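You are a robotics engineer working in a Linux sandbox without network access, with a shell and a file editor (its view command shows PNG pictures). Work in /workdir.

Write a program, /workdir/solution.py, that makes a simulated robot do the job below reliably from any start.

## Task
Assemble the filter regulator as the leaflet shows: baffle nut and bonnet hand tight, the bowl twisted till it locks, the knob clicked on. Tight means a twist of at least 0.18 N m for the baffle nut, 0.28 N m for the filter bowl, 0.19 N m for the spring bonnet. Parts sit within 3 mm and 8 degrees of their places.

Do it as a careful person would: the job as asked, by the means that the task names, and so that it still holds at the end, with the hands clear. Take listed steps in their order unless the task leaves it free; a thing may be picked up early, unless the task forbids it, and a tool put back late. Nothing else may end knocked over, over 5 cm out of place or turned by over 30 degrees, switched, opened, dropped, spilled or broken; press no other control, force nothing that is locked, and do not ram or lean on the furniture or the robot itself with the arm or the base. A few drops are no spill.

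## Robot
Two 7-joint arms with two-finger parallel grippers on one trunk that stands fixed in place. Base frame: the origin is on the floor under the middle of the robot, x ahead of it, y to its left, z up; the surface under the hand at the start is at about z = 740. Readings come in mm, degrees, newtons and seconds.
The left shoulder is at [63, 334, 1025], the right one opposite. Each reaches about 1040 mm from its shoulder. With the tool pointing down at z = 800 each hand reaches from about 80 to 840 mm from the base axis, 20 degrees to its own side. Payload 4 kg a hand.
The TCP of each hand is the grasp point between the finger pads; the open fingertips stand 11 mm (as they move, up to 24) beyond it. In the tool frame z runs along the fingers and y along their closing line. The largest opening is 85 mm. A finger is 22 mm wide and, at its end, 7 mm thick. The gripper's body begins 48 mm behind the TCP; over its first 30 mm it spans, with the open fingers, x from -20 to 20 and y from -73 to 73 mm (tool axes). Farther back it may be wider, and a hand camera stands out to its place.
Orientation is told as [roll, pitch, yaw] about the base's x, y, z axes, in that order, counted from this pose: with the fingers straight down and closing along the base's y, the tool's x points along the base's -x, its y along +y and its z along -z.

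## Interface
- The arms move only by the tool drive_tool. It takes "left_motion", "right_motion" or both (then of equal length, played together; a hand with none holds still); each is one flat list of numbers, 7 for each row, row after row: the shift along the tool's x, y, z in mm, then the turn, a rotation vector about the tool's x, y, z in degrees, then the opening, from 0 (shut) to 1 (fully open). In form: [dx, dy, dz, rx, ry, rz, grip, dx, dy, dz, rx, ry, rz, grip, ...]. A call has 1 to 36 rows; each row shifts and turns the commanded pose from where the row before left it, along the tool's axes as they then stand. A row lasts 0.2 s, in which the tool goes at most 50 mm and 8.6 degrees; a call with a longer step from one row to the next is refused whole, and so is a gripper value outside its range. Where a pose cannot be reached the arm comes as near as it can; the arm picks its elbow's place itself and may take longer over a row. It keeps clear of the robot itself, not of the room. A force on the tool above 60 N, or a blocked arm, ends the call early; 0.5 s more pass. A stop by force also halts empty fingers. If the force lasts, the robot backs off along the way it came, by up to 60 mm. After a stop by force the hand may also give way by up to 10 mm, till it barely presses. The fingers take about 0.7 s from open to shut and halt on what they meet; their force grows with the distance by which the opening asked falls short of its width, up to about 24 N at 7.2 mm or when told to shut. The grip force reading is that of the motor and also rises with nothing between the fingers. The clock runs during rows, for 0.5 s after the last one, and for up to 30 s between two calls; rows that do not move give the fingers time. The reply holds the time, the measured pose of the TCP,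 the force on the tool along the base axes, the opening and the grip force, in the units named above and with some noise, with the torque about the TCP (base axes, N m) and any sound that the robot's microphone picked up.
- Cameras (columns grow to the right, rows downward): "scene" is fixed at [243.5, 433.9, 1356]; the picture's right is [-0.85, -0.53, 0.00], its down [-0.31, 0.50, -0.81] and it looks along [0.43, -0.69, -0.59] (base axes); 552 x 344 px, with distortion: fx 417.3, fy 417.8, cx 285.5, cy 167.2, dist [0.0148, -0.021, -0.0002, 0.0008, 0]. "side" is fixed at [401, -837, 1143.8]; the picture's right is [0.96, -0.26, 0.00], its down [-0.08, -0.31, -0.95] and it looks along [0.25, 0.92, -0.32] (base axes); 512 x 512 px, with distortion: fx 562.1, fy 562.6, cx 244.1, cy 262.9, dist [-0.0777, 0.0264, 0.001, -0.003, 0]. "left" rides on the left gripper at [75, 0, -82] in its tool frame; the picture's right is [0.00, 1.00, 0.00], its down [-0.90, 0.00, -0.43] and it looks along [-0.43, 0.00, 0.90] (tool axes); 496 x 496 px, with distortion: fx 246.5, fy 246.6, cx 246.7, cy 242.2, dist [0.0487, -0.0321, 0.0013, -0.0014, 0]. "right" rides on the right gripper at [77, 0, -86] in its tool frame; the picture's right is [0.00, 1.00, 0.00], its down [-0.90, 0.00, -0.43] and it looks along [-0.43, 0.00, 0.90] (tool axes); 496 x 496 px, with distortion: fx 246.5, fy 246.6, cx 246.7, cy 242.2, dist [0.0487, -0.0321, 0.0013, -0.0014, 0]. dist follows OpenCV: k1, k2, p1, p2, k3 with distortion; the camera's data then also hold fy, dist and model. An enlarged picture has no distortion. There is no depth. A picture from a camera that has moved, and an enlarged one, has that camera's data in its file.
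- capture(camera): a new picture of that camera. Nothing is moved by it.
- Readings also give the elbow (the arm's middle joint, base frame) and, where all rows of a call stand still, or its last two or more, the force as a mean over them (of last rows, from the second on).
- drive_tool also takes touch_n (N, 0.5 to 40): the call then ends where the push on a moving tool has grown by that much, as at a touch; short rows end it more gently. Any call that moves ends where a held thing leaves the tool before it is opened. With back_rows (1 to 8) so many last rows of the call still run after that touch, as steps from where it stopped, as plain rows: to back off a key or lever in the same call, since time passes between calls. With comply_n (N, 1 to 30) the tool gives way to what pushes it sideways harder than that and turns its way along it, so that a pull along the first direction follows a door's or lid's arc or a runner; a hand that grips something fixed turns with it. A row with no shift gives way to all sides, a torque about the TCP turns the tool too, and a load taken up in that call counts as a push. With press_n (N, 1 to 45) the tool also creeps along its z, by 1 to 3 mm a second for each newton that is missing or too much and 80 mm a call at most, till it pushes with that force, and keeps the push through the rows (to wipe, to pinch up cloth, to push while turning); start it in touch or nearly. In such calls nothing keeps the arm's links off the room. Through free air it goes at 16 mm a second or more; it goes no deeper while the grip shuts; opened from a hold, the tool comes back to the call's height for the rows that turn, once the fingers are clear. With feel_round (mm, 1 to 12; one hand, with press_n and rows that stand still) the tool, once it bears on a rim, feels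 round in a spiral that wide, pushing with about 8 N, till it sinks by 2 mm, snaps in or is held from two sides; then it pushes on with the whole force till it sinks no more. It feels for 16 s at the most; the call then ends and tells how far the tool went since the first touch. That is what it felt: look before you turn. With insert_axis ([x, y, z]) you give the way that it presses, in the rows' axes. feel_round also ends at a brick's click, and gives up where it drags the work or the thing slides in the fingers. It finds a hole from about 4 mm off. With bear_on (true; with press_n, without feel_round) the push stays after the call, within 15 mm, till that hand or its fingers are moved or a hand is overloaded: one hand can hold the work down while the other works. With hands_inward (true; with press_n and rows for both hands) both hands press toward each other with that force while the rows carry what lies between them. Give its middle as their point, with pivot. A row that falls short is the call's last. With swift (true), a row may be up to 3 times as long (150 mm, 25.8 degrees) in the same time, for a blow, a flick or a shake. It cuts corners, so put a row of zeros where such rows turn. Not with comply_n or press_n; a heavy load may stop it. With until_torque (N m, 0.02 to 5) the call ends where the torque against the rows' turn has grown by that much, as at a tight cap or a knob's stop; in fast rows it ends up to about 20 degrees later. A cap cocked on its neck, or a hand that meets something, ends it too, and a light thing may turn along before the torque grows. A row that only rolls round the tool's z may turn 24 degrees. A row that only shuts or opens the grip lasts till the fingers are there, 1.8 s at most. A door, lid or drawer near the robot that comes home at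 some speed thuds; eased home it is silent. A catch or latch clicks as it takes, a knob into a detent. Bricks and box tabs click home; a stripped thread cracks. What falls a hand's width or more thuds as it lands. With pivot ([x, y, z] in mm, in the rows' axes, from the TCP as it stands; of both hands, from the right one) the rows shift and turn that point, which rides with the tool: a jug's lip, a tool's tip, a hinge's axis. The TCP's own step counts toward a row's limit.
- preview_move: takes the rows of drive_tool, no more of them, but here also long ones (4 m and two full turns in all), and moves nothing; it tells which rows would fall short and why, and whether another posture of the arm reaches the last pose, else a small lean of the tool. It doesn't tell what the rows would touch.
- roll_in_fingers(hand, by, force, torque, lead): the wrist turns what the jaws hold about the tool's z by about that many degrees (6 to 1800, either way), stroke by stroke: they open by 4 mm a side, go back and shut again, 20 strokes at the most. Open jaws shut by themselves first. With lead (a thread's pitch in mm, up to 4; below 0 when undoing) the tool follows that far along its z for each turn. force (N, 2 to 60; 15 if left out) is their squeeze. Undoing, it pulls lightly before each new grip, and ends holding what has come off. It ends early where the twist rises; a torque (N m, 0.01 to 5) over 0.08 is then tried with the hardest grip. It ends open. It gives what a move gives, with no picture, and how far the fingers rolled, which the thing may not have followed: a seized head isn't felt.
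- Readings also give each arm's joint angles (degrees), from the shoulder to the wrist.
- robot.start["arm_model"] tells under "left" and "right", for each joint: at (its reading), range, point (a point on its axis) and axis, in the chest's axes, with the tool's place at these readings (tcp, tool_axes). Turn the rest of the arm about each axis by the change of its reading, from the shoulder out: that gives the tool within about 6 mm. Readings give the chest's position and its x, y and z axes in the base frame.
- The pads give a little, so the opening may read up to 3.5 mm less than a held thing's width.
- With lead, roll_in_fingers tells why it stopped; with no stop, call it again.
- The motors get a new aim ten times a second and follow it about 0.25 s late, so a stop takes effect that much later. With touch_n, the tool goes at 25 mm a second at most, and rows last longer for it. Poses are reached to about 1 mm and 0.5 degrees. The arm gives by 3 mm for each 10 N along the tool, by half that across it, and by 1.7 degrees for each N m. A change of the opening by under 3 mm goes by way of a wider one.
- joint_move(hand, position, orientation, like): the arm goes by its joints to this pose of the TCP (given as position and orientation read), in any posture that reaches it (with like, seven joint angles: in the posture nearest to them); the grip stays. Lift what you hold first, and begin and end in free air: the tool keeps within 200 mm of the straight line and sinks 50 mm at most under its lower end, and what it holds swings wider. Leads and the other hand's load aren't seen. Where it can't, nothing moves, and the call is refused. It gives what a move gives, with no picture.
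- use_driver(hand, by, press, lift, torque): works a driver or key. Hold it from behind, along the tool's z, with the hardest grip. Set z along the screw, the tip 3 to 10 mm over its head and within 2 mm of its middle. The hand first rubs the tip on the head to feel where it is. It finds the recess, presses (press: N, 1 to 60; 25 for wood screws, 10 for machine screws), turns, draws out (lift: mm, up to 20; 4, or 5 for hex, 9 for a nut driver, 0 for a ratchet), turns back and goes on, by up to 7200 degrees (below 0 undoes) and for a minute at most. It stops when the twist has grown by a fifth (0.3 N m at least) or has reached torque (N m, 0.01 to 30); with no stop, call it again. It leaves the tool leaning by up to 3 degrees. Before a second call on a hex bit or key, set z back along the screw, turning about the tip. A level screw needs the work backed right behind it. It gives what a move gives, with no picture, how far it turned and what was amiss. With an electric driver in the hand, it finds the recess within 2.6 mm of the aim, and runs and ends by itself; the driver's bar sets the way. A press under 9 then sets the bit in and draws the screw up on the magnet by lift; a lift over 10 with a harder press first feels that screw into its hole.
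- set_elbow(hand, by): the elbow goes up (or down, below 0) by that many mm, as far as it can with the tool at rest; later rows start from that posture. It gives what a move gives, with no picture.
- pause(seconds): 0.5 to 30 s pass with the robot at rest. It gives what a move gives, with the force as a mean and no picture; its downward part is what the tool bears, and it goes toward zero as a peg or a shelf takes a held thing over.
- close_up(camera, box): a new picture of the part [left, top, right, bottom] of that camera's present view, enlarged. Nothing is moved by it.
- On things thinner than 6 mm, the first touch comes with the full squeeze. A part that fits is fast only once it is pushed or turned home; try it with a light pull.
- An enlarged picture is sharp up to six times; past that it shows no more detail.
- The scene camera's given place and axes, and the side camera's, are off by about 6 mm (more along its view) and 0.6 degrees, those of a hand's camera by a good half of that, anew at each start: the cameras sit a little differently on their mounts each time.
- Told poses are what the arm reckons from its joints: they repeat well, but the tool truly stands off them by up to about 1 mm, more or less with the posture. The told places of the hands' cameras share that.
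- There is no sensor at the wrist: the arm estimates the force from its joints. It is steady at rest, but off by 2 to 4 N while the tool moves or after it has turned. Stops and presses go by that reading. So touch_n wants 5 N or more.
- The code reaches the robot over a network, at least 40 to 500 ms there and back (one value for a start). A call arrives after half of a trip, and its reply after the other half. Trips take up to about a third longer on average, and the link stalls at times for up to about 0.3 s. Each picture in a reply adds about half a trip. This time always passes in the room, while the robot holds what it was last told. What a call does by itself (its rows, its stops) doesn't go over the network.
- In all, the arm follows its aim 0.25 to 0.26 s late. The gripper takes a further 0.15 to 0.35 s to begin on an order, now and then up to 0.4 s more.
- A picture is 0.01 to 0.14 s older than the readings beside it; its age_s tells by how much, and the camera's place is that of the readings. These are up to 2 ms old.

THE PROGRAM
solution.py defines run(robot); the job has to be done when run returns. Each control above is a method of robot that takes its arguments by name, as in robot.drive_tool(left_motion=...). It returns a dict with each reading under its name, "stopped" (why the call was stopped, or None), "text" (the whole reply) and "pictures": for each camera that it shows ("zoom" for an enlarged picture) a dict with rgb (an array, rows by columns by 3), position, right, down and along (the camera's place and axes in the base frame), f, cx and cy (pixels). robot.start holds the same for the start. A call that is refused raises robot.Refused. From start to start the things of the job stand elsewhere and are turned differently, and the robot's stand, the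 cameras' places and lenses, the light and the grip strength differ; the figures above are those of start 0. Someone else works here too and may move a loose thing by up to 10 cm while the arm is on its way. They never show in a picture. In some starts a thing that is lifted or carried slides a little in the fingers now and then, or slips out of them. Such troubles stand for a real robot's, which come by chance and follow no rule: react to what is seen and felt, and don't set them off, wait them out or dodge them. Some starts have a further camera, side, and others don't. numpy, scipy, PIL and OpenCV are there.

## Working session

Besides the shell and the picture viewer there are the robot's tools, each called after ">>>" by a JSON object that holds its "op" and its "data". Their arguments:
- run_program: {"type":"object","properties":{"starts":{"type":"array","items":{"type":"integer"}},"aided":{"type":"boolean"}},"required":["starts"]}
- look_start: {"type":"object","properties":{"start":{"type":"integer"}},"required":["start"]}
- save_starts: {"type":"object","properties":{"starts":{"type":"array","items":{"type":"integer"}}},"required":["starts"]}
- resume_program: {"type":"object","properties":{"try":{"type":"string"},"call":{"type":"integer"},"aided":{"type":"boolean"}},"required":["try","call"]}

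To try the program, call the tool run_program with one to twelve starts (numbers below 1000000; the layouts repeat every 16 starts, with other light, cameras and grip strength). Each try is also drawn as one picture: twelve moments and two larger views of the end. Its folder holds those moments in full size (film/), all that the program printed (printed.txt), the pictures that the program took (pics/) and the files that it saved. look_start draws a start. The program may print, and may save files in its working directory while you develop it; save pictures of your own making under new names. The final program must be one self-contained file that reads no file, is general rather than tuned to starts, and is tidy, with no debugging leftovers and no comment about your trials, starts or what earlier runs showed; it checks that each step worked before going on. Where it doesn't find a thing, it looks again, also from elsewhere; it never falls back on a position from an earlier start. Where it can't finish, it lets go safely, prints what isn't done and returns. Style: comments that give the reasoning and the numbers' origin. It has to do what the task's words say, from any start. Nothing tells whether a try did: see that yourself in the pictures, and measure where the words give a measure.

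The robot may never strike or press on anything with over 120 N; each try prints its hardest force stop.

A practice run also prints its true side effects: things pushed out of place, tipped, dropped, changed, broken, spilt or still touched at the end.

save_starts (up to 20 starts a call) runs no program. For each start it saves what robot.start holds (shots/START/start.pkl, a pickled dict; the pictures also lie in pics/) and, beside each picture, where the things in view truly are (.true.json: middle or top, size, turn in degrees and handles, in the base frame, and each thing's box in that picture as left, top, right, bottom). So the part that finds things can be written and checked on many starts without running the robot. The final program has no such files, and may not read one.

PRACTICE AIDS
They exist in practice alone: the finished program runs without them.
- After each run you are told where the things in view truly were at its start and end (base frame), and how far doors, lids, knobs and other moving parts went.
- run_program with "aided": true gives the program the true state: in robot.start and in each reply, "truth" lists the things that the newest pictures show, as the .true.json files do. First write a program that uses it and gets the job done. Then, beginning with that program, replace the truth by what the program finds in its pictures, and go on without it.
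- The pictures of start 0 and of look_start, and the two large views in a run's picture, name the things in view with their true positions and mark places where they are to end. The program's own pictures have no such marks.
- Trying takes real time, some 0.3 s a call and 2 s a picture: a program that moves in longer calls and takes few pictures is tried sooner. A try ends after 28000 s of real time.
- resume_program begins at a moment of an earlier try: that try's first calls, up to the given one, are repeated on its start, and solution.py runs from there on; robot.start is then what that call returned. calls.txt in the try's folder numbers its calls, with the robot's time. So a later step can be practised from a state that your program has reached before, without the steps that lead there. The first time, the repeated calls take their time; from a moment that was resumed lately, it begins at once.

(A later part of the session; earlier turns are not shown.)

```bash
cd /workdir; cat src/5_bench.py src/6_plan.py
```

```text
# ---------------------------------------------------------------- finding things on the bench

CELL = 1.5  # a survey picture shows about that much in a pixel; the map covers the bench as far as the arms reach
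MAP = np.stack(np.meshgrid(np.arange(380, 880, CELL), np.arange(-480, 480, CELL), BENCH, indexing="ij"), -1)[:, :, 0]
OPEN = 38  # the room round a spot where a part may be put down: the widest one and a finger beside it
FOUND = 0.25  # of the quality of a fit: the thing itself gives 0.3 to 0.9, anything else next to nothing


def cell_of(P):
    cells = np.round((np.asarray(P)[..., :2] - MAP[0, 0, :2]) / CELL).astype(int)
    return tuple(np.moveaxis(np.clip(cells, 0, np.array(MAP.shape[:2]) - 1), -1, 0))


def from_above(view, paint, height):
    """A map of how much a level plane at that height above the bench looks like the paint."""
    uv = view.project(MAP + height * Z)
    return sample(likeness(view.tint, paint), uv) * view.within(uv)


def averaged(image, stencil, reach):
    """The map's mean under a stencil, which tells of points within reach whether they belong to it."""
    points = grid(CELL, reach, reach)
    kernel = stencil(points).astype(np.float32).reshape(round(len(points) ** 0.5), -1)
    return np.maximum(cv2.filter2D(image, -1, kernel / kernel.sum()), 0)


def ringed(image, inner, outer):
    return averaged(image, lambda P: abs(across(P) - (inner + outer) / 2) <= (outer - inner + CELL) / 2, outer + CELL)


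def peaks(score):
    cells = np.argwhere((score == maximum_filter(score, 15)) & (score > 0.02))
    return sorted(map(tuple, cells), key=lambda cell: -score[cell])[:12]


def hunches(view, part):
    """Where the part may stand, as (score, pose): its colours in their pattern, with bench top around them."""
    bare = from_above(view, "bench", 0)
    if not part.oblong:
        signs = [ringed(from_above(view, paint, z), inner, outer) for paint, inner, outer, z in part.signs]
        score = np.prod(signs, 0) ** (1 / len(signs)) * ringed(bare, part.radius + 5, part.radius + 14)
        return [(score[cell], Pose(MAP[cell])) for cell in peaks(score)]
    maps, scores, yaws = [from_above(view, sign[0], sign[3]) for sign in part.signs], [], np.arange(0, 360, 10)
    for yaw in yaws:
        def beyond(P, low, high, half):
            return (np.abs(P @ turn(yaw * Z)[:2, :2] - [(low + high) / 2, 0]) - [(high - low) / 2, half]).max(1)
        signs = [averaged(image, lambda P: beyond(P, low, high, half) < CELL / 2, part.radius)
                 for image, (_, low, high, _, half) in zip(maps, part.signs)]
        outline = part.columns[:, 0].min(), part.columns[:, 0].max(), part.columns[:, 2].max()
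        scores.append(np.prod(signs, 0) ** (1 / len(signs))
                      * averaged(bare, lambda P: abs(beyond(P, *outline) - 20) < 12, part.radius + 40))
    score, best = np.max(scores, 0), np.argmax(scores, 0)
    return [(score[cell], Pose(MAP[cell], turn(yaws[best[cell]] * Z))) for cell in peaks(score)]


def yaws_to_try(part, count):
    """Turns either way of a guess, in steps that move the ends of an oblong thing by 1.3 mm."""
    return np.arange(-count, count + 1) * np.degrees(2.6 / np.ptp(part.columns[:, 0])) if part.oblong else (0,)


def clearance(points, columns):
    """How far each point stays from the columns (x, y, radius, top), beside or above them."""
    points = points[:, None]
    gaps = np.maximum(across(points[..., :2] - columns[:, :2]) - columns[:, 2], points[..., 2] - columns[:, 3])
    return gaps.min(1, initial=999)


def columns_of(things):
    return np.vstack([np.zeros((0, 4))] + [
        np.c_[pose.out(part.columns[:, :3] * [1, 1, 0])[:, :2], part.columns[:, 2], pose.p[2] + part.columns[:, 3]]
        for part, pose in things.items()])


class Bench:
    """What is known of the things of the job: where they stand, and which are on the head."""

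    def __init__(self):
        self.places = {}  # of the head and the loose parts
        self.fitted = {}  # the parts on the head, with the height of their feet
        self.room = None  # a map of the distance to the nearest edge, painted line or thing of another job
        self.open = None  # a map of where things may be put down
        self.failed = []  # the grips that were in use at a mishap

    def on_head(self, part, height):
        return Pose(self.places[HEAD].out([part.socket, 0, height]))

    def things(self, *but):
        """Every known thing with its pose; leaving out the head leaves out what is on it."""
        things = {part: pose for part, pose in self.places.items() if part not in but}
        if HEAD in things:
            things.update({part: self.on_head(part, z) for part, z in self.fitted.items() if part not in but})
        return things

    def measure(self, hand, part, guess, view=None, others=(), **freedom):
        """Fit a thing to a close-up. Returns its pose and a quality, from its outline and its colours."""
        view = view or hand.close_up(guess.out(part.skin), 12)
        others = [*others, *hand.in_view(part)] + [
            (other.shape, pose) for other, pose in self.things(part).items() if across(pose.p - guess.p) < 160]
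        shape = part.shape
        if part is HEAD:  # what is on it hides its own edges, and stands in for them
            shape = Body(shape, *[(other.shape, Pose([other.socket, 0, z])) for other, z in self.fitted.items()])
        pose, quality = fit(view, shape, guess, others, **freedom)
        if part.patches:
            quality *= paint_match(view, part, pose, others) ** 0.5 / part.faint
        DEV.fit(part, view, shape, pose, others, quality, guess)  # DEV
        return pose, quality

    def confirm(self, hand, part, view=None, others=()):
        """Measure a thing where it was last seen. It is forgotten if it is no longer there."""
        yaws = yaws_to_try(part, 4 if view is None else 0)  # a picture taken for another purpose shows too little
        pose, quality = self.measure(hand, part, self.places[part], view, others, reach=(6, 6, 0), yaws=yaws)
        if quality < FOUND:
            del self.places[part]
            raise Mishap(f"the {part.name} is not where it was")
        self.places[part] = pose
        return pose

    def seek(self, views, part):
        """Look closely at the likeliest places for a thing, in the views of both hands: (quality, thing, pose)."""
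        known = self.things(part)
        solids, columns = [(other.shape, pose) for other, pose in known.items()], columns_of(known)
        leads = [(score, hand, pose) for hand, view in views.items() for score, pose in hunches(view, part)
                 if clearance(pose.p[None], columns)[0] > 0
                 and in_sight(view, view.eye, pose.out([0.8 * part.height * Z]), solids)[0]]
        if part is not part.standing:  # nothing that lies beyond the work space is taken for one of ours
            beyond = cv2.distanceTransform(np.uint8(~self.open), cv2.DIST_L2, 5) * CELL - OPEN
            leads = [lead for lead in leads if beyond[cell_of(lead[2].p)] < 20]
        best = (0, part, None)
        for _, hand, guess in sorted(leads, key=lambda lead: -lead[0])[:5]:
            view = hand.close_up(guess.out(part.skin), 25 if part is HEAD else 12)
            for flip in (0, 180)[:1 + part.oblong]:  # the map tells its line only roughly, and not which end is which
                pose, quality = self.measure(hand, part, guess.nudged([0, 0, 0, 0, 0, flip]), view,
                                             reach=(13, 13, 0), yaws=yaws_to_try(part, 10))
                best = max(best, (quality, part, pose), key=lambda found: found[0])
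            if best[0] > 1.6 * FOUND:
                break
        return best

    def knows(self, part):
        return any(thing.standing is part for thing in self.places)

    def survey(self, views, parts):
        """Check the known places and seek the rest; large things first, as they rule out places for the small."""
        for part, place in list(self.places.items()):
            try:
                self.confirm(min(views, key=lambda hand: across(hand.pose.p - place.p)), part)
            except Mishap:
                pass
        for part in sorted(parts, key=lambda part: (part is not HEAD, part is POPPET)):
            if not self.knows(part):
                finds = [self.seek(views, part)]
                doubt = finds[0][0] < FOUND or any(grip.part.standing is part for grip in self.failed)
                if doubt and self.open is not None:
                    finds += [self.seek(views, fallen) for fallen in FALLEN if fallen.standing is part]
                quality, thing, pose = max(finds, key=lambda found: found[0])
                if quality > FOUND:
                    self.places[thing] = pose
        self.map_room(views.values())

    def map_room(self, views):
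        """The work space is the bare bench top, with what the job's own things hide of it."""
        usable = np.zeros(MAP.shape[:2], np.uint8)
        for view in views:
            usable |= ringed(from_above(view, "bench", 0), 0, 2) > 0.25
        for x, y, radius, top in columns_of(self.things()):
            foot = np.array([x, y, BENCH])
            eye = min((view.eye.p for view in views), key=lambda eye: across(eye - foot))
            shade = eye + (foot - eye) * (eye[2] - BENCH) / (eye[2] - top)
            ends = [tuple(int(v) for v in cell_of(point))[::-1] for point in (foot, shade)]
            cv2.line(usable, *ends, 1, int(2 * (1.2 * radius + 8) / CELL))
        self.room = cv2.distanceTransform(np.pad(usable, 1), cv2.DIST_L2, 5)[1:-1, 1:-1] * CELL
        # Of the open stretches the widest is this job's; the others lie beyond the painted line.
        _, areas = cv2.connectedComponents((self.room > OPEN).astype(np.uint8))
        self.open = areas == areas.flat[np.argmax(self.room)]


# ---------------------------------------------------------------- choosing grips and places

LEANS = (0, 8, 15, 22, 30)  # a tool that leans forward reaches farther
STEEP = 50  # the lean at which a fallen part is taken: the gripper's body then stays 20 mm off the bench
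APPROACH = 65.0  # the holding hand comes in along its axis from that far back


def leaning(yaw, lean):
    """The tool's axes at that yaw, with the fingers swung away from the camera's side by lean."""
    return upright((0, 0, 0), yaw).R @ turn(-lean * Y)


def gripping(part, place, R, along=0.0):
    """The tool's pose, with axes R, that holds a part standing at that place (along: off its middle)."""
    lean = round(R[2, 0], 2)
    # A leaning pad takes the part 4 mm toward its low corner, and that corner (7 mm on) keeps the tips' height.
    on_tip = np.array([-4 * np.sign(lean), 0, tip_reach(part.grip)])
    return Pose(place.out([along, 0, part.tip + 7 * abs(lean)]) - R @ on_tip, R)


def spread(part):
    """The opening with which the fingers go over a part: 6 mm a side covers the error of a close look."""
    return part.grip + 12


def holding(head, part):
    """The tool's pose that holds the head while the part is twisted.

    It takes the far end and leans 45 degrees outward, which leaves the other hand free to turn all round.
    """
    end = -np.sign(part.socket)
    return Pose(head.out([64 * end, 0, 26]), leaning(bearing(end * head.R[:, 0]), -45))


class Grip:
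    """A way to take a part (and to put it down at goal), with its gap to the nearest thing, and its cost."""

    def __init__(self, bench, hand, part, place, yaw, lean, along=0.0, goal=None):
        self.hand, self.lean, self.along = hand, lean, along
        self.tool = gripping(part, place, leaning(yaw, lean), along)
        tools = [self.tool] + ([goal * place.inverse() * self.tool] if goal else [])
        self.gap, self.nearest, self.cost = 8.0, None, np.inf  # more room than 8 mm is no gain
        yaws = [hand.yaw_of(tool) for tool in tools]
        if not all(hand.can_roll(yaw) and hand.reaches(tool.p, tool.R[:, 2]) for yaw, tool in zip(yaws, tools)):
            return
        points = hull(spread(part))
        obstacles = [(other, tool.out(points), columns_of({other: pose}))
                     for other, pose in bench.things(part).items() for tool in tools if across(pose.p - tool.p) < 240]
        if part is HEAD:  # the fingers must also pass what stands on it
            own = columns_of({other: pose for other, pose in bench.things().items() if other in (HEAD, *bench.fitted)})
            obstacles.append((HEAD, self.tool.out(points), own[own[:, 3] > BENCH + TOP + 1]))
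        for other, points, columns in obstacles:
            gap = clearance(points[points[:, 2] < columns[:, 3].max() + 8], columns).min(initial=999)
            if gap < self.gap:
                self.gap, self.nearest = gap, other
        # Room counts most, then not failing the same way twice, an upright tool, the nearer arm and little rolling.
        self.part, self.yaw = part, yaws[0]
        failures = sum(old.part is part and old.hand is hand and abs(old.yaw - self.yaw) < 35 for old in bench.failed)
        self.cost = (-10 * self.gap + 15 * failures + 2 * abs(lean) + along + 0.05 * across(place.p - hand.shoulder)
                     + 0.1 * np.abs(np.diff([0] + yaws)).sum())


def best_grip(bench, hands, part, place, leans=(0,), goal=None):
    """The cheapest grip, or None if the part is out of reach."""
    if part.oblong:  # across it; off the middle, the fingers pass the bowl on the head and a fallen poppet's foot
        ways = [(bearing(place.R[:, 0]) + flip, side * lean, along) for flip in (0, 180) for lean in leans
                for side in (1, -1) for along in ((0, 7) if part is HEAD else (9,))]
        grips = [Grip(bench, hand, part, place, *way, goal) for hand in hands for way in ways]
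    else:
        grips = [Grip(bench, hand, part, place, hand.sign * yaw, lean)
                 for hand in hands for yaw in range(-20, 271, 10) for lean in leans if not lean or yaw <= 90]
    return min((grip for grip in grips if grip.cost < np.inf), key=lambda grip: grip.cost, default=None)


def crowding(part, local, twists):
    """The gap between a loose part, at places in the head's frame, and the room that the work on the head takes.

    That is the head with a margin, the hand that moves it, and the hand that holds it for the earlier twists.
    """
    head = Pose()
    points = [grid(4, 88, 32, 0), gripping(HEAD, head, DOWN).out(hull(spread(HEAD)))]
    points += [holding(head, other).out(hull(80)) for other in twists if PARTS.index(other) < PARTS.index(part)]
    points = np.vstack(points)
    return cKDTree(points[points[:, 2] < part.height + 8, :2]).query(local[..., :2])[0] - part.radius


def choose_site(bench, hands, todo):
    """Where the head should stand for the rest of the job, and the loose parts that are in the way there.

    The choice takes the fewest moves. Its present place competes with narrower margins, so that it stays put.
    """
    head, twists = bench.places[HEAD], [part for part in todo if part.twist]
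    sites = grid(10, 150, 160, 30) + [600, 0, 90]  # (x, y, yaw), where the reach of the two arms overlaps
    sites = np.vstack([[*head.p[:2], bearing(head.R[:, 0])], sites, sites + [0, 0, 180]])
    moved = np.arange(len(sites)) > 0
    ex = np.stack([np.cos(np.radians(sites[:, 2])), np.sin(np.radians(sites[:, 2])), 0 * moved], 1)
    ey, middle = np.cross(Z, ex), np.c_[sites[:, :2], np.full(len(sites), BENCH)]

    feet = middle[:, None] + HEAD.foot[::8, :1] * ex[:, None] + HEAD.foot[::8, 1:2] * ey[:, None]
    usable = ~moved | (bench.open[cell_of(middle)] & (bench.room[cell_of(feet)].min(1) > 12))
    served = {socket: np.array([hand.reaches(middle + socket * ex, margin=15 * moved) for hand in hands])
              for socket in (STUD, BOSS)}
    for part in todo:
        usable &= served[part.socket].any(0)
    for part in twists:  # with the head across the robot, each arm works at its own end and they never cross
        near = holding(Pose(), part) * Pose(-APPROACH * Z)
        tcp, axis = middle + near.p[0] * ex + near.p[2] * Z, near.R[0, 2] * ex + near.R[2, 2] * Z
        left, right = served[part.socket] & [hand.slack(tcp, axis) > 15 * moved for hand in hands[::-1]]
        usable &= np.where(part.socket * ex[:, 1] > 0, left, right) & (abs(ex[:, 1]) > np.cos(np.radians(36)))

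    # Costs count in moves of one part. The head costs more, above all once loose parts ride on it; the small terms
    # break ties toward a short way, little turning and a place squarely before the robot.
    cost = moved * (3.5 if bench.fitted else 1.5) + across(middle - head.p) / 2000 + 0.3 * abs(ex[:, 0])
    cost += 0.1 * (1 - ex @ head.R[:, 0]) + abs(middle[:, 1]) / 500
    blocks = {}
    for part, place in bench.places.items():
        if part is not HEAD and place.p[2] < BENCH + 5:
            local = np.stack([((place.p - middle) * axis).sum(1) for axis in (ex, ey)], 1)
            gap = crowding(part, local, twists)
            blocks[part] = gap < np.where(moved, 10, 2 if twists else -np.inf)
            takers = np.array([hand.reaches(place.p) for hand in hands])
            cost += (blocks[part] | ~served[part.socket][takers].any(0)) + 0.02 * np.clip(25 - gap, 0, 15)
    cost[~usable] = np.inf
    options = [(cost[0], 0, head)]
    for yaw in np.unique(sites[1:, 2]):  # how well a hand can take it there depends mostly on the turn
        i = np.argmin(np.where(moved & (sites[:, 2] == yaw), cost, np.inf))
        site = Pose(middle[i], turn(yaw * Z))
        grip = moved[i] and cost[i] < cost[0] and best_grip(bench, hands, HEAD, head, LEANS, site)
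        if grip:
            options.append((cost[i] + 0.15 * (8 - max(grip.gap, 0)) + 0.01 * abs(grip.lean), i, site))
    least, best, site = min(options, key=lambda option: option[0])
    if least == np.inf:
        raise Mishap("the head can't be brought to where both hands reach it")
    return site, [part for part in blocks if blocks[part][best]]


def choose_spot(bench, hands, hand, part, tool, site, todo):
    """The nearest roomy spot for a part that the hand holds at that tool pose, as a shift across the bench.

    From there an upright hand should be able to take it straight to the head, once that stands at its site.
    """
    shifts = grid(10, 300, 400, 0)
    place = tool * hand.held
    spots = place.p + shifts
    gap = clearance(spots, columns_of(bench.things(part))) - part.radius
    usable = bench.open[cell_of(spots)] & hand.reaches(tool.p + shifts, tool.R[:, 2]) & (gap > 12)
    cost = across(shifts) + 10 * np.clip(40 - gap, 0, None)
    if site and part is not HEAD:
        gap = crowding(part.standing, site.into(spots), [other for other in todo if other.twist])
        takers = [other for other in hands if other.reaches(site.out(part.socket * X))]
        cost += 1000 * (gap < 20) + 1000 * ~np.any([other.reaches(spots, margin=15) for other in takers], 0)
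    tools = [tool] if part is part.standing else [tool, gripping(part, place, leaning(180, -STEEP))]
    points, columns = np.vstack([tool.out(hull(spread(part))) for tool in tools]), columns_of(bench.things(part))
    for i in np.argsort(np.where(usable, cost, np.inf))[:usable.sum()]:
        if (clearance(points + shifts[i], columns) > 9).all():
            return shifts[i]
    raise Mishap(f"there is no room to put the {part.name} down")
```

```bash
cd /workdir; head -c 29000 src/7_job.py
```

```text
# ---------------------------------------------------------------- the job

# From the first places the two cameras together see the whole bench; the others look behind tall things.
LOOKOUTS = [(630, 170, 1030), (540, 260, 1030), (680, 300, 1000), (560, 130, 960)]
PATIENCE = 14  # mishaps before giving up


class Job:
    def __init__(self, robot):
        readings = dict(robot.start)
        self.hands = [Hand(robot, side, readings) for side in ("left", "right")]
        self.bench = Bench()
        self.todo = list(PARTS)  # a twisted part stays on this list till it is tight
        self.grips = []  # those of the present move
        self.site = None  # where the head is to stand
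        self.offered = None  # a part that was taken over the head, but has not been seen in its socket yet

    # ---- looking

    def survey(self):
        """Find the head and every loose part, from other places too if something that is needed doesn't show."""
        loads = [hand.load.standing for hand in self.hands if hand.load]
        wanted = [part for part in (HEAD, *self.todo) if part not in (*self.bench.fitted, *loads, self.offered)]
        for hand in self.hands:
            if hand.flipped:
                hand.park()
        for x, y, z in LOOKOUTS:
            for hand in sorted(self.hands, key=lambda hand: hand.sign * hand.aim.p[1]):  # the inner one makes way
                hand.opening = hand.opening if hand.load else 85.0
                hand.fly(hand.within_reach(upright([x, hand.sign * y, z], 0)))
            for hand in self.hands:
                if not hand.calibrated and not hand.load:
                    hand.find_own_fingers()
            self.bench.survey({hand: hand.look_at_bench() for hand in self.hands}, wanted)
            if all(self.bench.knows(part) for part in wanted):
                return

    def take_turn(self, hand):
        """The other hand gets out of the way."""
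        for other in self.hands:
            if other is not hand:
                other.park()

    def level_camera(self, hand):
        """Find the camera's tilt on its mount, which puts the head elsewhere as the hand sinks toward it.

        Half a degree would shift the stud's tip by half the nut's play. The head also gives the bench's height.
        """
        self.take_turn(hand)
        head, views = self.bench.places[HEAD], []
        high = hand.within_reach(upright(head.p + 250 * Z, 0))
        for goal in (high, high.moved(-110 * Z)):
            hand.move(goal)
            views.append(hand.close_up(head.out(HEAD.skin), 12))
        head, mount = self.bench.confirm(hand, HEAD, views[1]), hand.mount
        for _ in range(2):
            fits = [self.bench.measure(hand, HEAD, head, view, reach=(4, 4, 3), lift=3, yaws=(-1.5, -0.7, 0, 0.7, 1.5))
                    for view in views]
            if min(quality for _, quality in fits) < 1.6 * FOUND:
                del self.bench.places[HEAD]
                raise Mishap("the head is not where it was")
            (far, _), (head, _) = fits
            travel = views[1].tool.p - views[0].tool.p
            tilt = np.degrees(np.cross(unit(travel + far.p - head.p), unit(travel)))
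            mount = Pose(R=turn(tilt @ hand.pose.R)) * mount  # about the fingers, whose place in the picture is known
            for view in views:
                view.eye = view.tool * mount
            DEV.log("level", hand.side, tilt, head.p[2])  # DEV
        rise = (BENCH - head.p[2]) * Z
        hand.mount, hand.offset, hand.aim, hand.levelled = mount, hand.offset + rise, hand.aim.moved(rise), True

    def measure_load(self, hand, view):
        """A part never sits quite where it was aimed at, and it may have slid since."""
        part = hand.load
        guess = view.tool * hand.held
        pose, quality = self.bench.measure(hand, part, guess, view, reach=(3, 3, 0), tilt=1)
        # One picture tells little along the line of sight, so another height has to fit clearly better.
        slid = self.bench.measure(hand, part, guess.moved(-2 * Z), view, reach=(4, 4, 6), lift=2, tilt=2)
        if slid[1] > 1.3 * quality:
            pose, quality = slid
        if quality < FOUND:
            raise Mishap(f"the {part.name} does not show where the fingers should hold it")
        hand.held = view.tool.inverse() * pose

    # ---- moving things

    def close_on(self, hand, part, tool):
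        """Sink round the part to that pose of the tool and grip it."""
        hand.move(tool.at_height(hand.aim.p[2]))
        if hand.move(tool, step=5, touch_n=8):
            raise Mishap(f"the fingers met something beside the {part.name}")
        hand.grip(part)

    def pick(self, part, grip):
        """Look once more from just above, in case the part was moved meanwhile; then take it and lift it."""
        hand, self.grips = grip.hand, [grip]
        self.take_turn(hand)
        hand.opening = spread(part)
        hand.fly(grip.tool.moved((part.height - part.tip + 15) * Z))
        place = self.bench.confirm(hand, part)
        self.close_on(hand, part, gripping(part, place, grip.tool.R, grip.along))
        hand.load, hand.held = part, hand.pose.inverse() * place
        hand.held.p[1] = 0  # the fingers have centred it
        del self.bench.places[part]
        hand.shift(12 * Z, step=6)

    def carry(self, hand, goal):
        """Take the load to that pose of the tool, 15 mm over whatever comes within 20 mm of it or the gripper."""
        path = [hand.aim] + hand.between(hand.aim.at_height(goal.p[2]), goal, 15)
        points = np.vstack([hull(hand.width), hand.held.out(hand.load.skin)])
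        columns, heights = columns_of(self.bench.things(hand.load)), []
        for pose in path:
            P = pose.at_height(0).out(points)[:, None]
            near = across(P[..., :2] - columns[:, :2]) < columns[:, 2] + 20
            heights.append(np.max(columns[:, 3] + 15 - P[..., 2], where=near, initial=BENCH + 15 - P[..., 2].min()))
        # Rising begins two steps early and sinking ends as late, since the arm cuts corners.
        hand.move(*[pose.at_height(z) for pose, z in zip(path, maximum_filter1d(heights, 5))], goal, step=22)

    def put_down(self, hand, place):
        """Stand the load at that place, feeling for the bench."""
        part, goal = hand.load, place * hand.held.inverse()
        self.carry(hand, goal.moved(12 * Z))
        hand.move(goal.moved(-2 * Z), step=2, touch_n=6)
        self.bench.places[part] = Pose((hand.pose * hand.held).at_height(BENCH).p, place.R)
        hand.release(12)
        hand.shift((part.height - part.tip + 10) * Z, step=15)

    def put_aside(self, hand):
        """Put the load on a free spot, level as it was taken; a fallen part gets its top toward the robot."""
        part = hand.load
        heading = -hand.yaw_of(hand.held.inverse()) if part is part.standing else 180
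        place = Pose((hand.aim * hand.held).at_height(BENCH).p, turn(heading * Z))
        tool = place * hand.held.inverse()
        self.put_down(hand, place.moved(choose_spot(self.bench, self.hands, hand, part, tool, self.site, self.todo)))

    def stand_up(self, fallen):
        """Taken over its top end by a steeply leaning tool, a fallen part comes upright with half a roll."""
        place = self.bench.places[fallen]
        heading = bearing(place.R[:, 0])
        grip = min((Grip(self.bench, hand, fallen, place, heading, -STEEP) for hand in self.hands),
                   key=lambda grip: grip.cost)
        if abs(heading) < 155 or grip.cost == np.inf or grip.gap < 3:  # toward the robot the bench is free
            return self.shift_part(fallen)
        DEV.log("shift steep", fallen.name, grip.hand.side, "gap", grip.gap)  # DEV
        self.pick(fallen, grip)
        grip.hand.load, grip.hand.held = fallen.standing, grip.hand.held * fallen.frame
        self.put_aside(grip.hand)

    def shift_part(self, part, goal=None, depth=0):
        """Move the head to its goal, or a part to a better spot; if it is hemmed in, its neighbour goes first."""
        grip = best_grip(self.bench, self.hands, part, self.bench.places[part], LEANS, goal)
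        if grip is None:
            raise Mishap(f"the {part.name} is out of reach")
        if grip.gap < 2 and grip.nearest is not HEAD and grip.nearest in self.bench.places and depth < 2:
            return self.shift_part(grip.nearest, depth=depth + 1)
        if grip.gap < -1:
            raise Mishap(f"the fingers have no room round the {part.name}")
        DEV.log("shift", part.name, grip.hand.side, "lean", grip.lean, "gap", grip.gap)  # DEV
        self.pick(part, grip)
        if goal:
            self.put_down(grip.hand, goal)
        else:
            self.put_aside(grip.hand)

    # ---- assembling

    def socket_view(self, hand, part, pose):
        """A close-up of a part at that pose and of the head round its socket, so that the camera's errors cancel."""
        rim = self.bench.on_head(part, TOP).out(circle(28, 0, 6)[0])
        return hand.close_up(np.vstack([pose.out(part.skin), rim]), 6)

    def line_up(self, hand, part):
        view = self.socket_view(hand, part, hand.pose * hand.held)
        self.measure_load(hand, view)
        self.bench.confirm(hand, HEAD, view)

    def lower(self, hand, part, height, gain=1.0, **options):
        """Take the load's foot to that height over its socket; gain is the share of the sideways error mended."""
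        error = self.bench.on_head(part, height).p - (hand.pose * hand.held).p
        DEV.log("error", error)  # DEV
        return hand.shift(error * [gain, gain, 1], **options)

    def foot_height(self, hand):
        return (hand.pose * hand.held).p[2] - BENCH

    def push_home(self, hand, part):
        """Lower the load slowly, so that the chamfers can guide it, to where it is let go. False if it catches."""
        bears = part.twist or part.rest == part.seat  # the others drop the last bit
        # The force reading may end the first push early. The arm gives by 4 mm before the knob's catch takes.
        for push, beyond in ((6, 3 * bool(bears)), (part.snap or 6, 8 * bool(part.snap))):
            self.lower(hand, part, part.rest - beyond, 0.3, step=1.5, touch_n=push)
            if self.foot_height(hand) < part.rest + 1 and (hand.heard or not part.snap):
                break
        DEV.log("foot at", self.foot_height(hand), hand.heard)  # DEV
        return self.foot_height(hand) < part.rest + 2

    def insert(self, hand, part):
        """Take the load from above its socket into it. False if it does not go in."""
        self.line_up(hand, part)
        if self.foot_height(hand) > part.mouth + 14:
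            self.lower(hand, part, part.clear + 4)
            if self.lower(hand, part, part.mouth + 7, 0.5, step=5, touch_n=6):
                return False
            self.line_up(hand, part)
        for gap in (5, 3.5, 2):  # the joints stick by some tenths of a mm, so the aim is mended while they move
            self.lower(hand, part, part.mouth + gap, 0.6)
        hand.heard = ""
        if self.push_home(hand, part):
            return True
        # It bears on a rim: feel round for the opening, with three rows that stand still and keep the grip shut.
        hand.call("drive_tool", **{f"{hand.side}_motion": [0.0] * 21}, press_n=5, feel_round=3)
        hand.aim = hand.pose
        if self.foot_height(hand) < part.mouth - 3:  # it is in, and may have drawn the head along
            drawn = (hand.pose * hand.held).at_height(BENCH).p - self.bench.on_head(part, 0).at_height(BENCH).p
            self.bench.places[HEAD] = self.bench.places[HEAD].moved(drawn)
        return self.push_home(hand, part)

    def set_on(self, part, grip):
        """Take a part from the bench into its socket, and see that it sits there."""
        hand = grip.hand
        self.pick(part, grip)
        # The part is round, so the tool may come at any yaw: the one that best clears the other socket's stack.
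        others = Bench()
        others.failed = self.bench.failed
        others.places = {other: pose for other, pose in self.bench.things().items()
                         if other is not HEAD and (other in self.bench.places or other.socket != part.socket)}
        self.grips.append(best_grip(others, [hand], part, self.bench.on_head(part, part.rest)))
        R = self.grips[-1].tool.R
        self.offered = part
        self.carry(hand, Pose(self.bench.on_head(part, part.clear + 10).p - R @ hand.held.p, R))
        for _ in range(2):
            if self.insert(hand, part):
                break
            self.lower(hand, part, max(self.foot_height(hand), part.mouth) + 7, 0, step=5)
        else:
            raise Mishap(f"the {part.name} does not go on")
        hand.release(min(8, 0.7 * part.grip))  # the poppet's fingers have little room in the boss
        hand.shift((part.height - part.tip + 15) * Z, step=10)
        hand.set_opening(spread(part) + 10)
        self.accept(hand, part)

    def inspect(self, hand, part):
        """Look at a part in its socket. Returns its pose, after checking that it is down as far as it should be."""
        self.bench.fitted.pop(part, None)
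        self.offered = part
        low, high = part.seat, part.rest if part.twist else part.seat
        guess = self.bench.on_head(part, high)
        view = self.socket_view(hand, part, guess)
        self.bench.confirm(hand, HEAD, view, [(part.shape, guess)])
        fits = [self.bench.measure(hand, part, self.bench.on_head(part, z), view, reach=(3, 3, 0)) for z in {low, high}]
        pose, quality = max(fits, key=lambda found: found[1])
        # The picture puts it on a line of sight; where that line passes the socket's axis tells its height.
        sight, off = pose.out(0.7 * part.height * Z) - view.eye.p, pose.p - self.bench.on_head(part, 0).p
        off -= sight * (off[:2] @ sight[:2]) / (sight[:2] @ sight[:2])
        DEV.log("inspect", off)  # DEV
        if quality < FOUND or across(off) > 2.5 or not low - 4 < off[2] < high + 4:  # its play alone makes 2 mm
            raise Mishap(f"the {part.name} does not show in its place on the head")
        self.bench.fitted[part], self.offered = np.clip(off[2], low, high), None
        return self.bench.on_head(part, self.bench.fitted[part])

    def accept(self, hand, part):
        self.inspect(hand, part)
        if not part.twist:
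            self.todo.remove(part)

    def look_into_socket(self, part):
        """A part that is not on the bench may have gone into its place at a mishap; if not, it is sought anew."""
        over = self.bench.on_head(part, max(part.rest + part.height + 45, 125)).p
        hand = max(self.hands, key=lambda hand: hand.slack(over))
        self.take_turn(hand)
        hand.fly(upright(over, 0))
        try:
            self.accept(hand, part)
        finally:
            self.offered = None

    def hold_head(self, hand, part):
        """The head stands loose and would turn along with the part."""
        self.take_turn(hand)
        hand.opening = 80.0
        hand.fly(holding(self.bench.places[HEAD], part) * Pose(-APPROACH * Z))
        hold = holding(self.bench.confirm(hand, HEAD), part)
        hand.move(hold * Pose((10 - APPROACH) * Z))
        if hand.move(hold, step=5, touch_n=10):
            raise Mishap("the holding hand met something")
        hand.grip(HEAD)

    def run_down(self, hand, part, lowest):
        """Spin the part down its thread till it resists; with the part home, the tool is at the lowest height."""
        height, wrist = hand.aim.p[2], hand.read("joint angles")[6]
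        left = 360 * ((height - lowest) / part.pitch + 1)  # a turn to spare
        for _ in range(5):  # a call ends after a minute, which is two turns or more
            reply = hand.call("roll_in_fingers", hand=hand.side, by=round(min(left, 1080)), force=20,
                              lead=float(part.pitch), torque=round(1.4 * part.twist, 2))
            left, height = left - reply["fingers rolled"], height - part.pitch * reply["fingers rolled"] / 360
            if reply["stopped"] or left < 60:
                break
        hand.aim, hand.opening = hand.pose, hand.width
        # The wrist may stand at the end of its range, where the yaw no longer tells which way is back.
        hand.twist(hand.sign * (wrist - hand.read("joint angles")[6]), 20)
        hand.move(hand.aim.at_height(max(height, lowest)))

    def wind(self, hand, part):
        """Turn on with the hardest grip, for one stroke or till the part resists firmly. Returns the twist reached.

        The torque reading drifts with the wrist's roll, by up to 0.007 N m a degree, so the same way is first gone
        with open fingers. It also scatters by 0.1, so medians are taken, and the aim is 0.25 over what is asked.
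        """
        hand.twist(6, 6)  # the joint's friction then leans the same way in all readings
        idle = np.polyfit(np.arange(0, 49, 6), [hand.twist(6, 6) for _ in range(9)], 1)
        hand.twist(-54, 18)
        hand.twist(6, 6)
        hand.grip(part)
        firm, turned, twists, reached = part.twist + 0.25, 0, [0, 0], 0
        while turned < 48 and reached < firm:
            step = 1 if twists[-1] > firm else 3  # no more strain than it needs
            turned += step
            twists.append(hand.twist(step, 3) - np.polyval(idle, turned))
            reached = max(reached, np.median(twists[-3:]))
            DEV.log("twist", twists[-1])  # DEV
        hand.release()
        return reached - max(0, hand.read("torque")[2] - np.polyval(idle, turned))  # what stays was not the part's

    def tighten(self, part):
        """Start the thread or the lock, run the part down, twist it tight and see that it is on its seat."""
        head = self.bench.places[HEAD]
        worker, holder = self.hands if part.socket * head.R[1, 0] > 0 else self.hands[::-1]
        self.hold_head(holder, part)
        # Facing away from the robot, the camera sees the dark parts against the light bench.
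        over = upright(self.bench.on_head(part, part.rest + part.height + 30).p, 0)
        worker.opening = spread(part) + 10
        worker.fly(over)
        place = self.inspect(worker, part)
        yaw = 200 if worker.sign > 0 else 0  # clockwise lowers the yaw, so it starts with 200 degrees to go
        worker.move(upright(over.p, yaw))
        # The nut is thin and the element below it narrower, so the fingers take it farther up their pads.
        tool = gripping(part, place.moved(-4 * Z * (part is NUT)), worker.aim.R)
        lowest = tool.p[2] - (self.bench.fitted[part] - part.seat)
        worker.opening = spread(part)
        self.close_on(worker, part, tool)
        worker.shift(-2.5 * Z)  # the arm's give turns this into a push of 5 N, for the thread or the lugs to catch
        worker.twist(180 if part.pitch else 105, 8)  # the lock takes a quarter turn
        worker.release()
        worker.move(worker.aim.at_height(max(tool.p[2] - part.pitch / 2, lowest)))
        for _ in range(4):
            if part.pitch:
                worker.move(upright(worker.aim.p, yaw - 90))
                self.run_down(worker, part, lowest)
            worker.move(upright(worker.aim.p, yaw - 90))
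            twist = self.wind(worker, part)
            if twist > part.twist + 0.05:
                break
        else:
            raise Mishap(f"the {part.name} does not get tight")
        worker.move(worker.aim.at_height(over.p[2]), step=10)
        worker.opening = spread(part) + 10
        worker.move(over)
        stands = self.inspect(worker, part).p[2] - BENCH - part.seat
        if stands > 3.5:
            raise Mishap(f"the {part.name} is stuck {stands:.0f} mm above its seat")
        self.bench.fitted[part] = part.seat
        self.todo.remove(part)
        print(f"The {part.name} is tight: {twist:.2f} N m measured, {part.twist} asked.")
        self.withdraw(worker, holder)

    # ---- the whole

    def withdraw(self, *hands):
        """Let go of the head and back out of the work; a load stays in the fingers."""
        for hand in sorted(hands, key=lambda hand: hand.aim.R[2, 2]):  # an upright hand before a leaning one
            for _ in range(3):
                try:
                    if hand.aim.p[2] < BENCH + TRAVEL - 5:
                        if not hand.load and hand.opening < hand.width:
                            hand.release(20 if hand.width > 50 else 8)
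                        if hand.aim.R[2, 2] > -0.8:
                            hand.move(hand.within_reach(hand.aim * Pose(-APPROACH * Z)), step=15)
                        hand.move(hand.within_reach(hand.aim.at_height(BENCH + TRAVEL)), step=15)
                    break
                except Mishap as mishap:
                    print(f"While backing off, {mishap}.")

    def next_move(self):
        """Look, and do the one thing that is due."""
        DEV.state(self)  # DEV
        self.survey()
        for hand in self.hands:
            if hand.load:
                self.offered = None
                self.take_turn(hand)
                return self.put_aside(hand)
        for fallen in FALLEN:
            if fallen in self.bench.places:
                return self.stand_up(fallen)
        part = self.todo[0]
        if HEAD not in self.bench.places:
            raise Mishap("the head is nowhere to be seen")
        if part not in (*self.bench.places, *self.bench.fitted):
            return self.look_into_socket(part)
        self.site, in_the_way = choose_site(self.bench, self.hands, self.todo)
        DEV.log("site", self.site.p, bearing(self.site.R[:, 0]), [p.name for p in in_the_way])  # DEV
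        if in_the_way:
            return self.shift_part(in_the_way[0])
        if self.site is not self.bench.places[HEAD]:
            return self.shift_part(HEAD, self.site)
        for hand in self.hands:
            if not hand.levelled:
                self.level_camera(hand)
        if part in self.bench.fitted:
            return self.tighten(part)
        socket = self.bench.on_head(part, 0).p
        grip = best_grip(self.bench, [hand for hand in self.hands if hand.reaches(socket)],
                         part, self.bench.places[part])
        if grip is None or grip.gap < 2:
            return self.shift_part(part)
        DEV.log("set on", part.name, grip.hand.side, "gap", grip.gap)  # DEV
        self.set_on(part, grip)

    def work(self):
        mishaps = 0
        for _ in range(80):  # a job takes some twenty moves
            if not self.todo or mishaps > PATIENCE:
                break
            try:
                self.grips = []
                self.next_move()
            except Mishap as mishap:
                print(f"Looking again: {mishap}.")
                DEV.log("MISHAP", str(mishap))  # DEV
                mishaps += 1
                self.bench.failed += self.grips
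                self.withdraw(*self.hands)
        self.finish()

    def finish(self):
        self.withdraw(*self.hands)
        for hand in self.hands:
            try:
                if hand.load:
                    self.put_aside(hand)
                hand.opening = 85.0
                hand.park()
            except Mishap as mishap:
                print(f"The {hand.side} hand could not be parked: {mishap}.")
        print("Not done: " + ", ".join(part.name for part in self.todo) + "." if self.todo
              else "The filter regulator is assembled.")


def run(robot):
    Job(robot).work()
```

```bash
cd /workdir; cat dev/devtools.py dev/lib.py dev/ed.py dev/sm.py; ls runs | tail -30; ls dev
```

```text
import pickle, re, time, os
class Dev:
    n = 0; k = 0; on = True; truth = {}
    def call(s, hand, name, arguments, reply):
        s.n += 1
        if 'truth' in reply:
            for t in reply['truth']: s.truth[t['name']] = t
        if name in ('capture', 'close_up') or not s.on: return
        extra = {k: v for k, v in reply.items() if not k.startswith(('left_', 'right_', 'chest', 'left j', 'right j')) and k not in ('text', 'truth', 'pictures', 'time_s') and v is not None and not k.startswith('stopped in')}
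        extra = {k[:24]: (re.sub(r'stopped in (row \d+).*as much as was asked.*', r'TOUCH \1', v, flags=re.S)[:200] if isinstance(v, str) else v) for k, v in extra.items()}
        a = {k.replace('_motion', ''): (len(v) // 7 if k.endswith('motion') else v) for k, v in arguments.items()}
        r = hand.read
        with open('calls.log', 'a') as f:
            print(re.sub(r"[,'{}]", '', ' '.join(map(str, (s.n, reply.get('time_s'), name.replace('drive_tool', ''), a, r('position'), 'yaw', r('orientation')[2], 'j', round(r('joint angles')[6]), 'F', r('wrist_force'), 'T', r('torque')[2], 'w', r('width'), *(['g', round(r('grip_force'))] if r('grip_force') > 5 else []), extra)))), file=f)
    def log(s, *a):
        a = [np.round(x, 2).tolist() if isinstance(x, (np.ndarray, float, np.floating)) else x for x in a]
        if not s.on: return print('   #', *a)
        with open('calls.log', 'a') as f: print('   #', *a, file=f)
    def fit(s, part, view, shape, pose, others, quality, guess):
        s.k += 1
        s.log(f'fit {s.k}', part.name, np.round(pose.p - [0, 0, BENCH], 1), 'd', np.round(pose.p - guess.p, 1), *(['yaw', round(bearing(pose.R[:, 0]), 1)] if part is HEAD else []), *(['tilt', np.round(pose.R[:2, 2] * 57.3, 1)] if pose.R[2, 2] < .99995 else []), 'q', float(quality), *s.true(part, pose))
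        if not s.on: return
        im = (255 * (view.rgb / 255.) ** .7).astype('u1')
        for q in seen_edges(view, view.eye, shape, pose, others)[1]:
            cv2.circle(im, tuple(int(v) for v in np.round(q * 8)), 5, (255, 0, 0), -1, cv2.LINE_AA, 3)
        cv2.imwrite(f'f{s.k:03d}.jpg', im[..., ::-1])
        s.keep(f'f{s.k:03d}', view, part=part.name, pose=(pose.p, pose.R), guess=(guess.p, guess.R))
    def true(s, part, pose):
        t = s.truth.get('regulator head' if part is HEAD else part.standing.name)
        if t and part is not part.standing: return ['| true-fit', np.round(np.array(t['centre']) - (pose * part.frame).out(part.standing.height / 2 * Z), 1), 'TILT', t['tilt'], 'heading', round(bearing(pose.R[:, 0]))]
        return [] if not t else ['| true-fit', np.round(np.r_[t['centre'][:2], t['foot_top_z'][0]] - pose.p, 1), *(['TILT', t['tilt']] if t['tilt'] > 1 else []), *([t['yaw']] if part is HEAD else [])]
    def keep(s, name, v, **extra):
        pickle.dump(dict(rgb=v.rgb.astype('u1'), f=v.f[0], fy=v.f[1], cx=v.centre[0], cy=v.centre[1], **({} if v.dist is None else {'dist': v.dist}), tool=(v.tool.p, v.tool.R), eye=(v.eye.p, v.eye.R), **extra), open(name + '.pkl', 'wb'))
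    def state(s, job):
        import copy
        j = copy.copy(job); j.hands = [copy.copy(h) for h in job.hands]
        j.grips = []; j.bench = copy.copy(j.bench); j.bench.failed = []
        for h in j.hands: h.robot = None; h.readings = None
        enc = lambda o: ('part', o.name) if isinstance(o, Part) else ('pose', o.p, o.R) if isinstance(o, Pose) else ('dict', [(enc(k), enc(v)) for k, v in o.items()]) if isinstance(o, dict) else ('list', [enc(v) for v in o]) if isinstance(o, list) else (type(o).__name__, enc(o.__dict__)) if isinstance(o, (Hand, Bench, Job)) else ('raw', o)
        pickle.dump(enc(j), open(f's{s.n:04d}.pkl', 'wb')); s.log('STATE', s.n)
    def restore(s, robot, path):
        def dec(t):
            k = t[0]
            if k == 'part': return {p.name: p for p in [HEAD, *PARTS, *FALLEN]}[t[1]]
            if k == 'pose': return Pose(t[1], t[2])
            if k == 'dict': return {dec(a): dec(b) for a, b in t[1]}
            if k == 'list': return [dec(v) for v in t[1]]
            if k == 'raw': return t[1]
            o = object.__new__({'Hand': Hand, 'Bench': Bench, 'Job': Job}[k]); o.__dict__.update(dec(t[1])); return o
        job = dec(pickle.load(open(path, 'rb'))); readings = dict(robot.start)
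        for h in job.hands: h.robot = robot; h.readings = readings
        s.n = int(path[-8:-4]); return job
DEV = Dev()
import glob,pickle,sys,time
exec(''.join(open(f).read() for f in sorted(glob.glob('/workdir/src/*.py'))+['/workdir/dev/devtools.py']))
DEV.on=False
np.set_printoptions(precision=2,suppress=True,linewidth=170)
from PIL import Image
def loadd(f):
    p=pickle.load(open(f,'rb')); tool=Pose(*p['tool']); v=View(p,tool,tool.inverse()*Pose(*p['eye'])); v.extra=p; return v
def overlay(view,shape,pose,others=(),k=1.):
    im=cv2.resize((255*(view.rgb/255.)**.7).astype('u1'),None,fx=k,fy=k,interpolation=cv2.INTER_CUBIC)
    for q in seen_edges(view,view.eye,shape,pose,others)[1]: cv2.circle(im,tuple(np.round(((q+.5)*k-.5)*8).astype(int)),6,(255,0,0),-1,cv2.LINE_AA,3)
    return im
def save(ims,cols,f='/workdir/pics/m1.png'):
    H=max(i.shape[0] for i in ims);W=max(i.shape[1] for i in ims);rows=(len(ims)+cols-1)//cols
    M=np.zeros((rows*H,cols*W,3),'u1')
    for k,i in enumerate(ims):M[k//cols*H:k//cols*H+i.shape[0],k%cols*W:k%cols*W+i.shape[1]]=i if i.ndim==3 else i[...,None]
    Image.fromarray(M).save(f)
NAMES={p.name:p for p in [*PARTS,*FALLEN]}; NAMES['regulator head']=HEAD; NAMES['head']=HEAD
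def true_pose(t): return Pose([*t['centre'][:2],740],turn([0,0,t['yaw']]) if 'head' in t['name'] else None)
def bench_of(v):
    P=grid(10,130,200,0)+[650,0,BENCH]; return np.median(sample(v.tint,v.project(P)),0)
def sub(f, a, b):
    f='/workdir/src/'+f if '/' not in f else f
    s=open(f).read(); assert s.count(a)==1, (f, a, s.count(a)); open(f,'w').write(s.replace(a,b))
def between(f, a, b, new):
    f='/workdir/src/'+f if '/' not in f else f
    s=open(f).read(); assert s.count(a)==1, (f, a, s.count(a)); i=s.index(a); j=s.index(b,i) if b else len(s); open(f,'w').write(s[:i]+new+s[j:])
import sys,re
for d in sys.argv[1:]:
    print('==',d); out=''; L=open(f'{d}/calls.log').read().split('\n'); held=False; n=0
    for i,l in enumerate(L):
        m=re.match(r'(\d+) ',l)
        if m: n=int(m[1])
        if '# set on' in l or '# shift' in l: out+=f'\n{n} '+l.strip()[2:].replace(' 8.0','')
        elif '# foot at' in l: out+=' FOOT '+l.split('at')[1].strip()
        elif '# inspect' in l: out+=' I'+l.split('inspect')[1].strip().replace(' ','')
        elif 'MISHAP' in l: out+=f'\n{n} !! '+l.split('MISHAP')[1]
        elif '# level' in l: out+=' L'+l.split('level')[1].replace(' ','')
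        elif 'roll_in' in l: out+=' R'+re.search(r'rolled: (\d+)',l)[1]+('s' if 'stopped' in l else '')
        elif '# twist' in l: out+=' '+l.split()[-1].replace('0.','.')
        elif '# slid' in l or '# note' in l: out+=' '+l.strip()[2:]
        elif '# fit' in l and '# fit' in L[i+1] and ' head ' in L[i+2] and ' head ' not in l and l.split()[3]==L[i+1].split()[3] and float(re.search(r'\[.*?, .*?, (.*?)\]',l)[1])>20:
            f=lambda l:(re.search(r' d (\[.*?\])',l)[1].replace(' ','')+re.search(r' q ([\d.]+)',l)[1][1:])
            qa,qb=[float(re.search(r' q ([\d.]+)',x)[1]) for x in (l,L[i+1])]
            out+=' H'+(f(l) if qb<=1.3*qa else f'SLID({qa})'+f(L[i+1]))
        if 'heard' in l and 'snap' not in l: out+=f' <{n}:'+l.split('heard')[1].strip()+'>'
    print(out)
027_start14
028_start14
029_start14
030_start14
031_start100
031_start101
031_start102
031_start103
031_start104
031_start105
031_start106
031_start14
031_start15
031_start16
031_start4
031_start7
032_start103
033_start103
034_start112
034_start113
034_start114
034_start115
034_start117
034_start118
034_start121
034_start123
034_start124
034_start125
034_start126
034_start127
base.py
c1.py
c2.py
c3.py
c4.py
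c5.py
devtools.py
e1.py
e2.py
e3.py
ed.py
hand.py
hough.py
i1.py
lib.py
off.py
ok.py
p1.py
p2.py
q.py
run.py
s1.py
s2.py
shapes.py
sm.py
sol015.py
src_020
src_030
st.py
t1.py
t2.py
t3.py
t4.py
t5.py
tq.py
vision.py
x1.py
x2.py
x3.py
x4.py
x5.py
```

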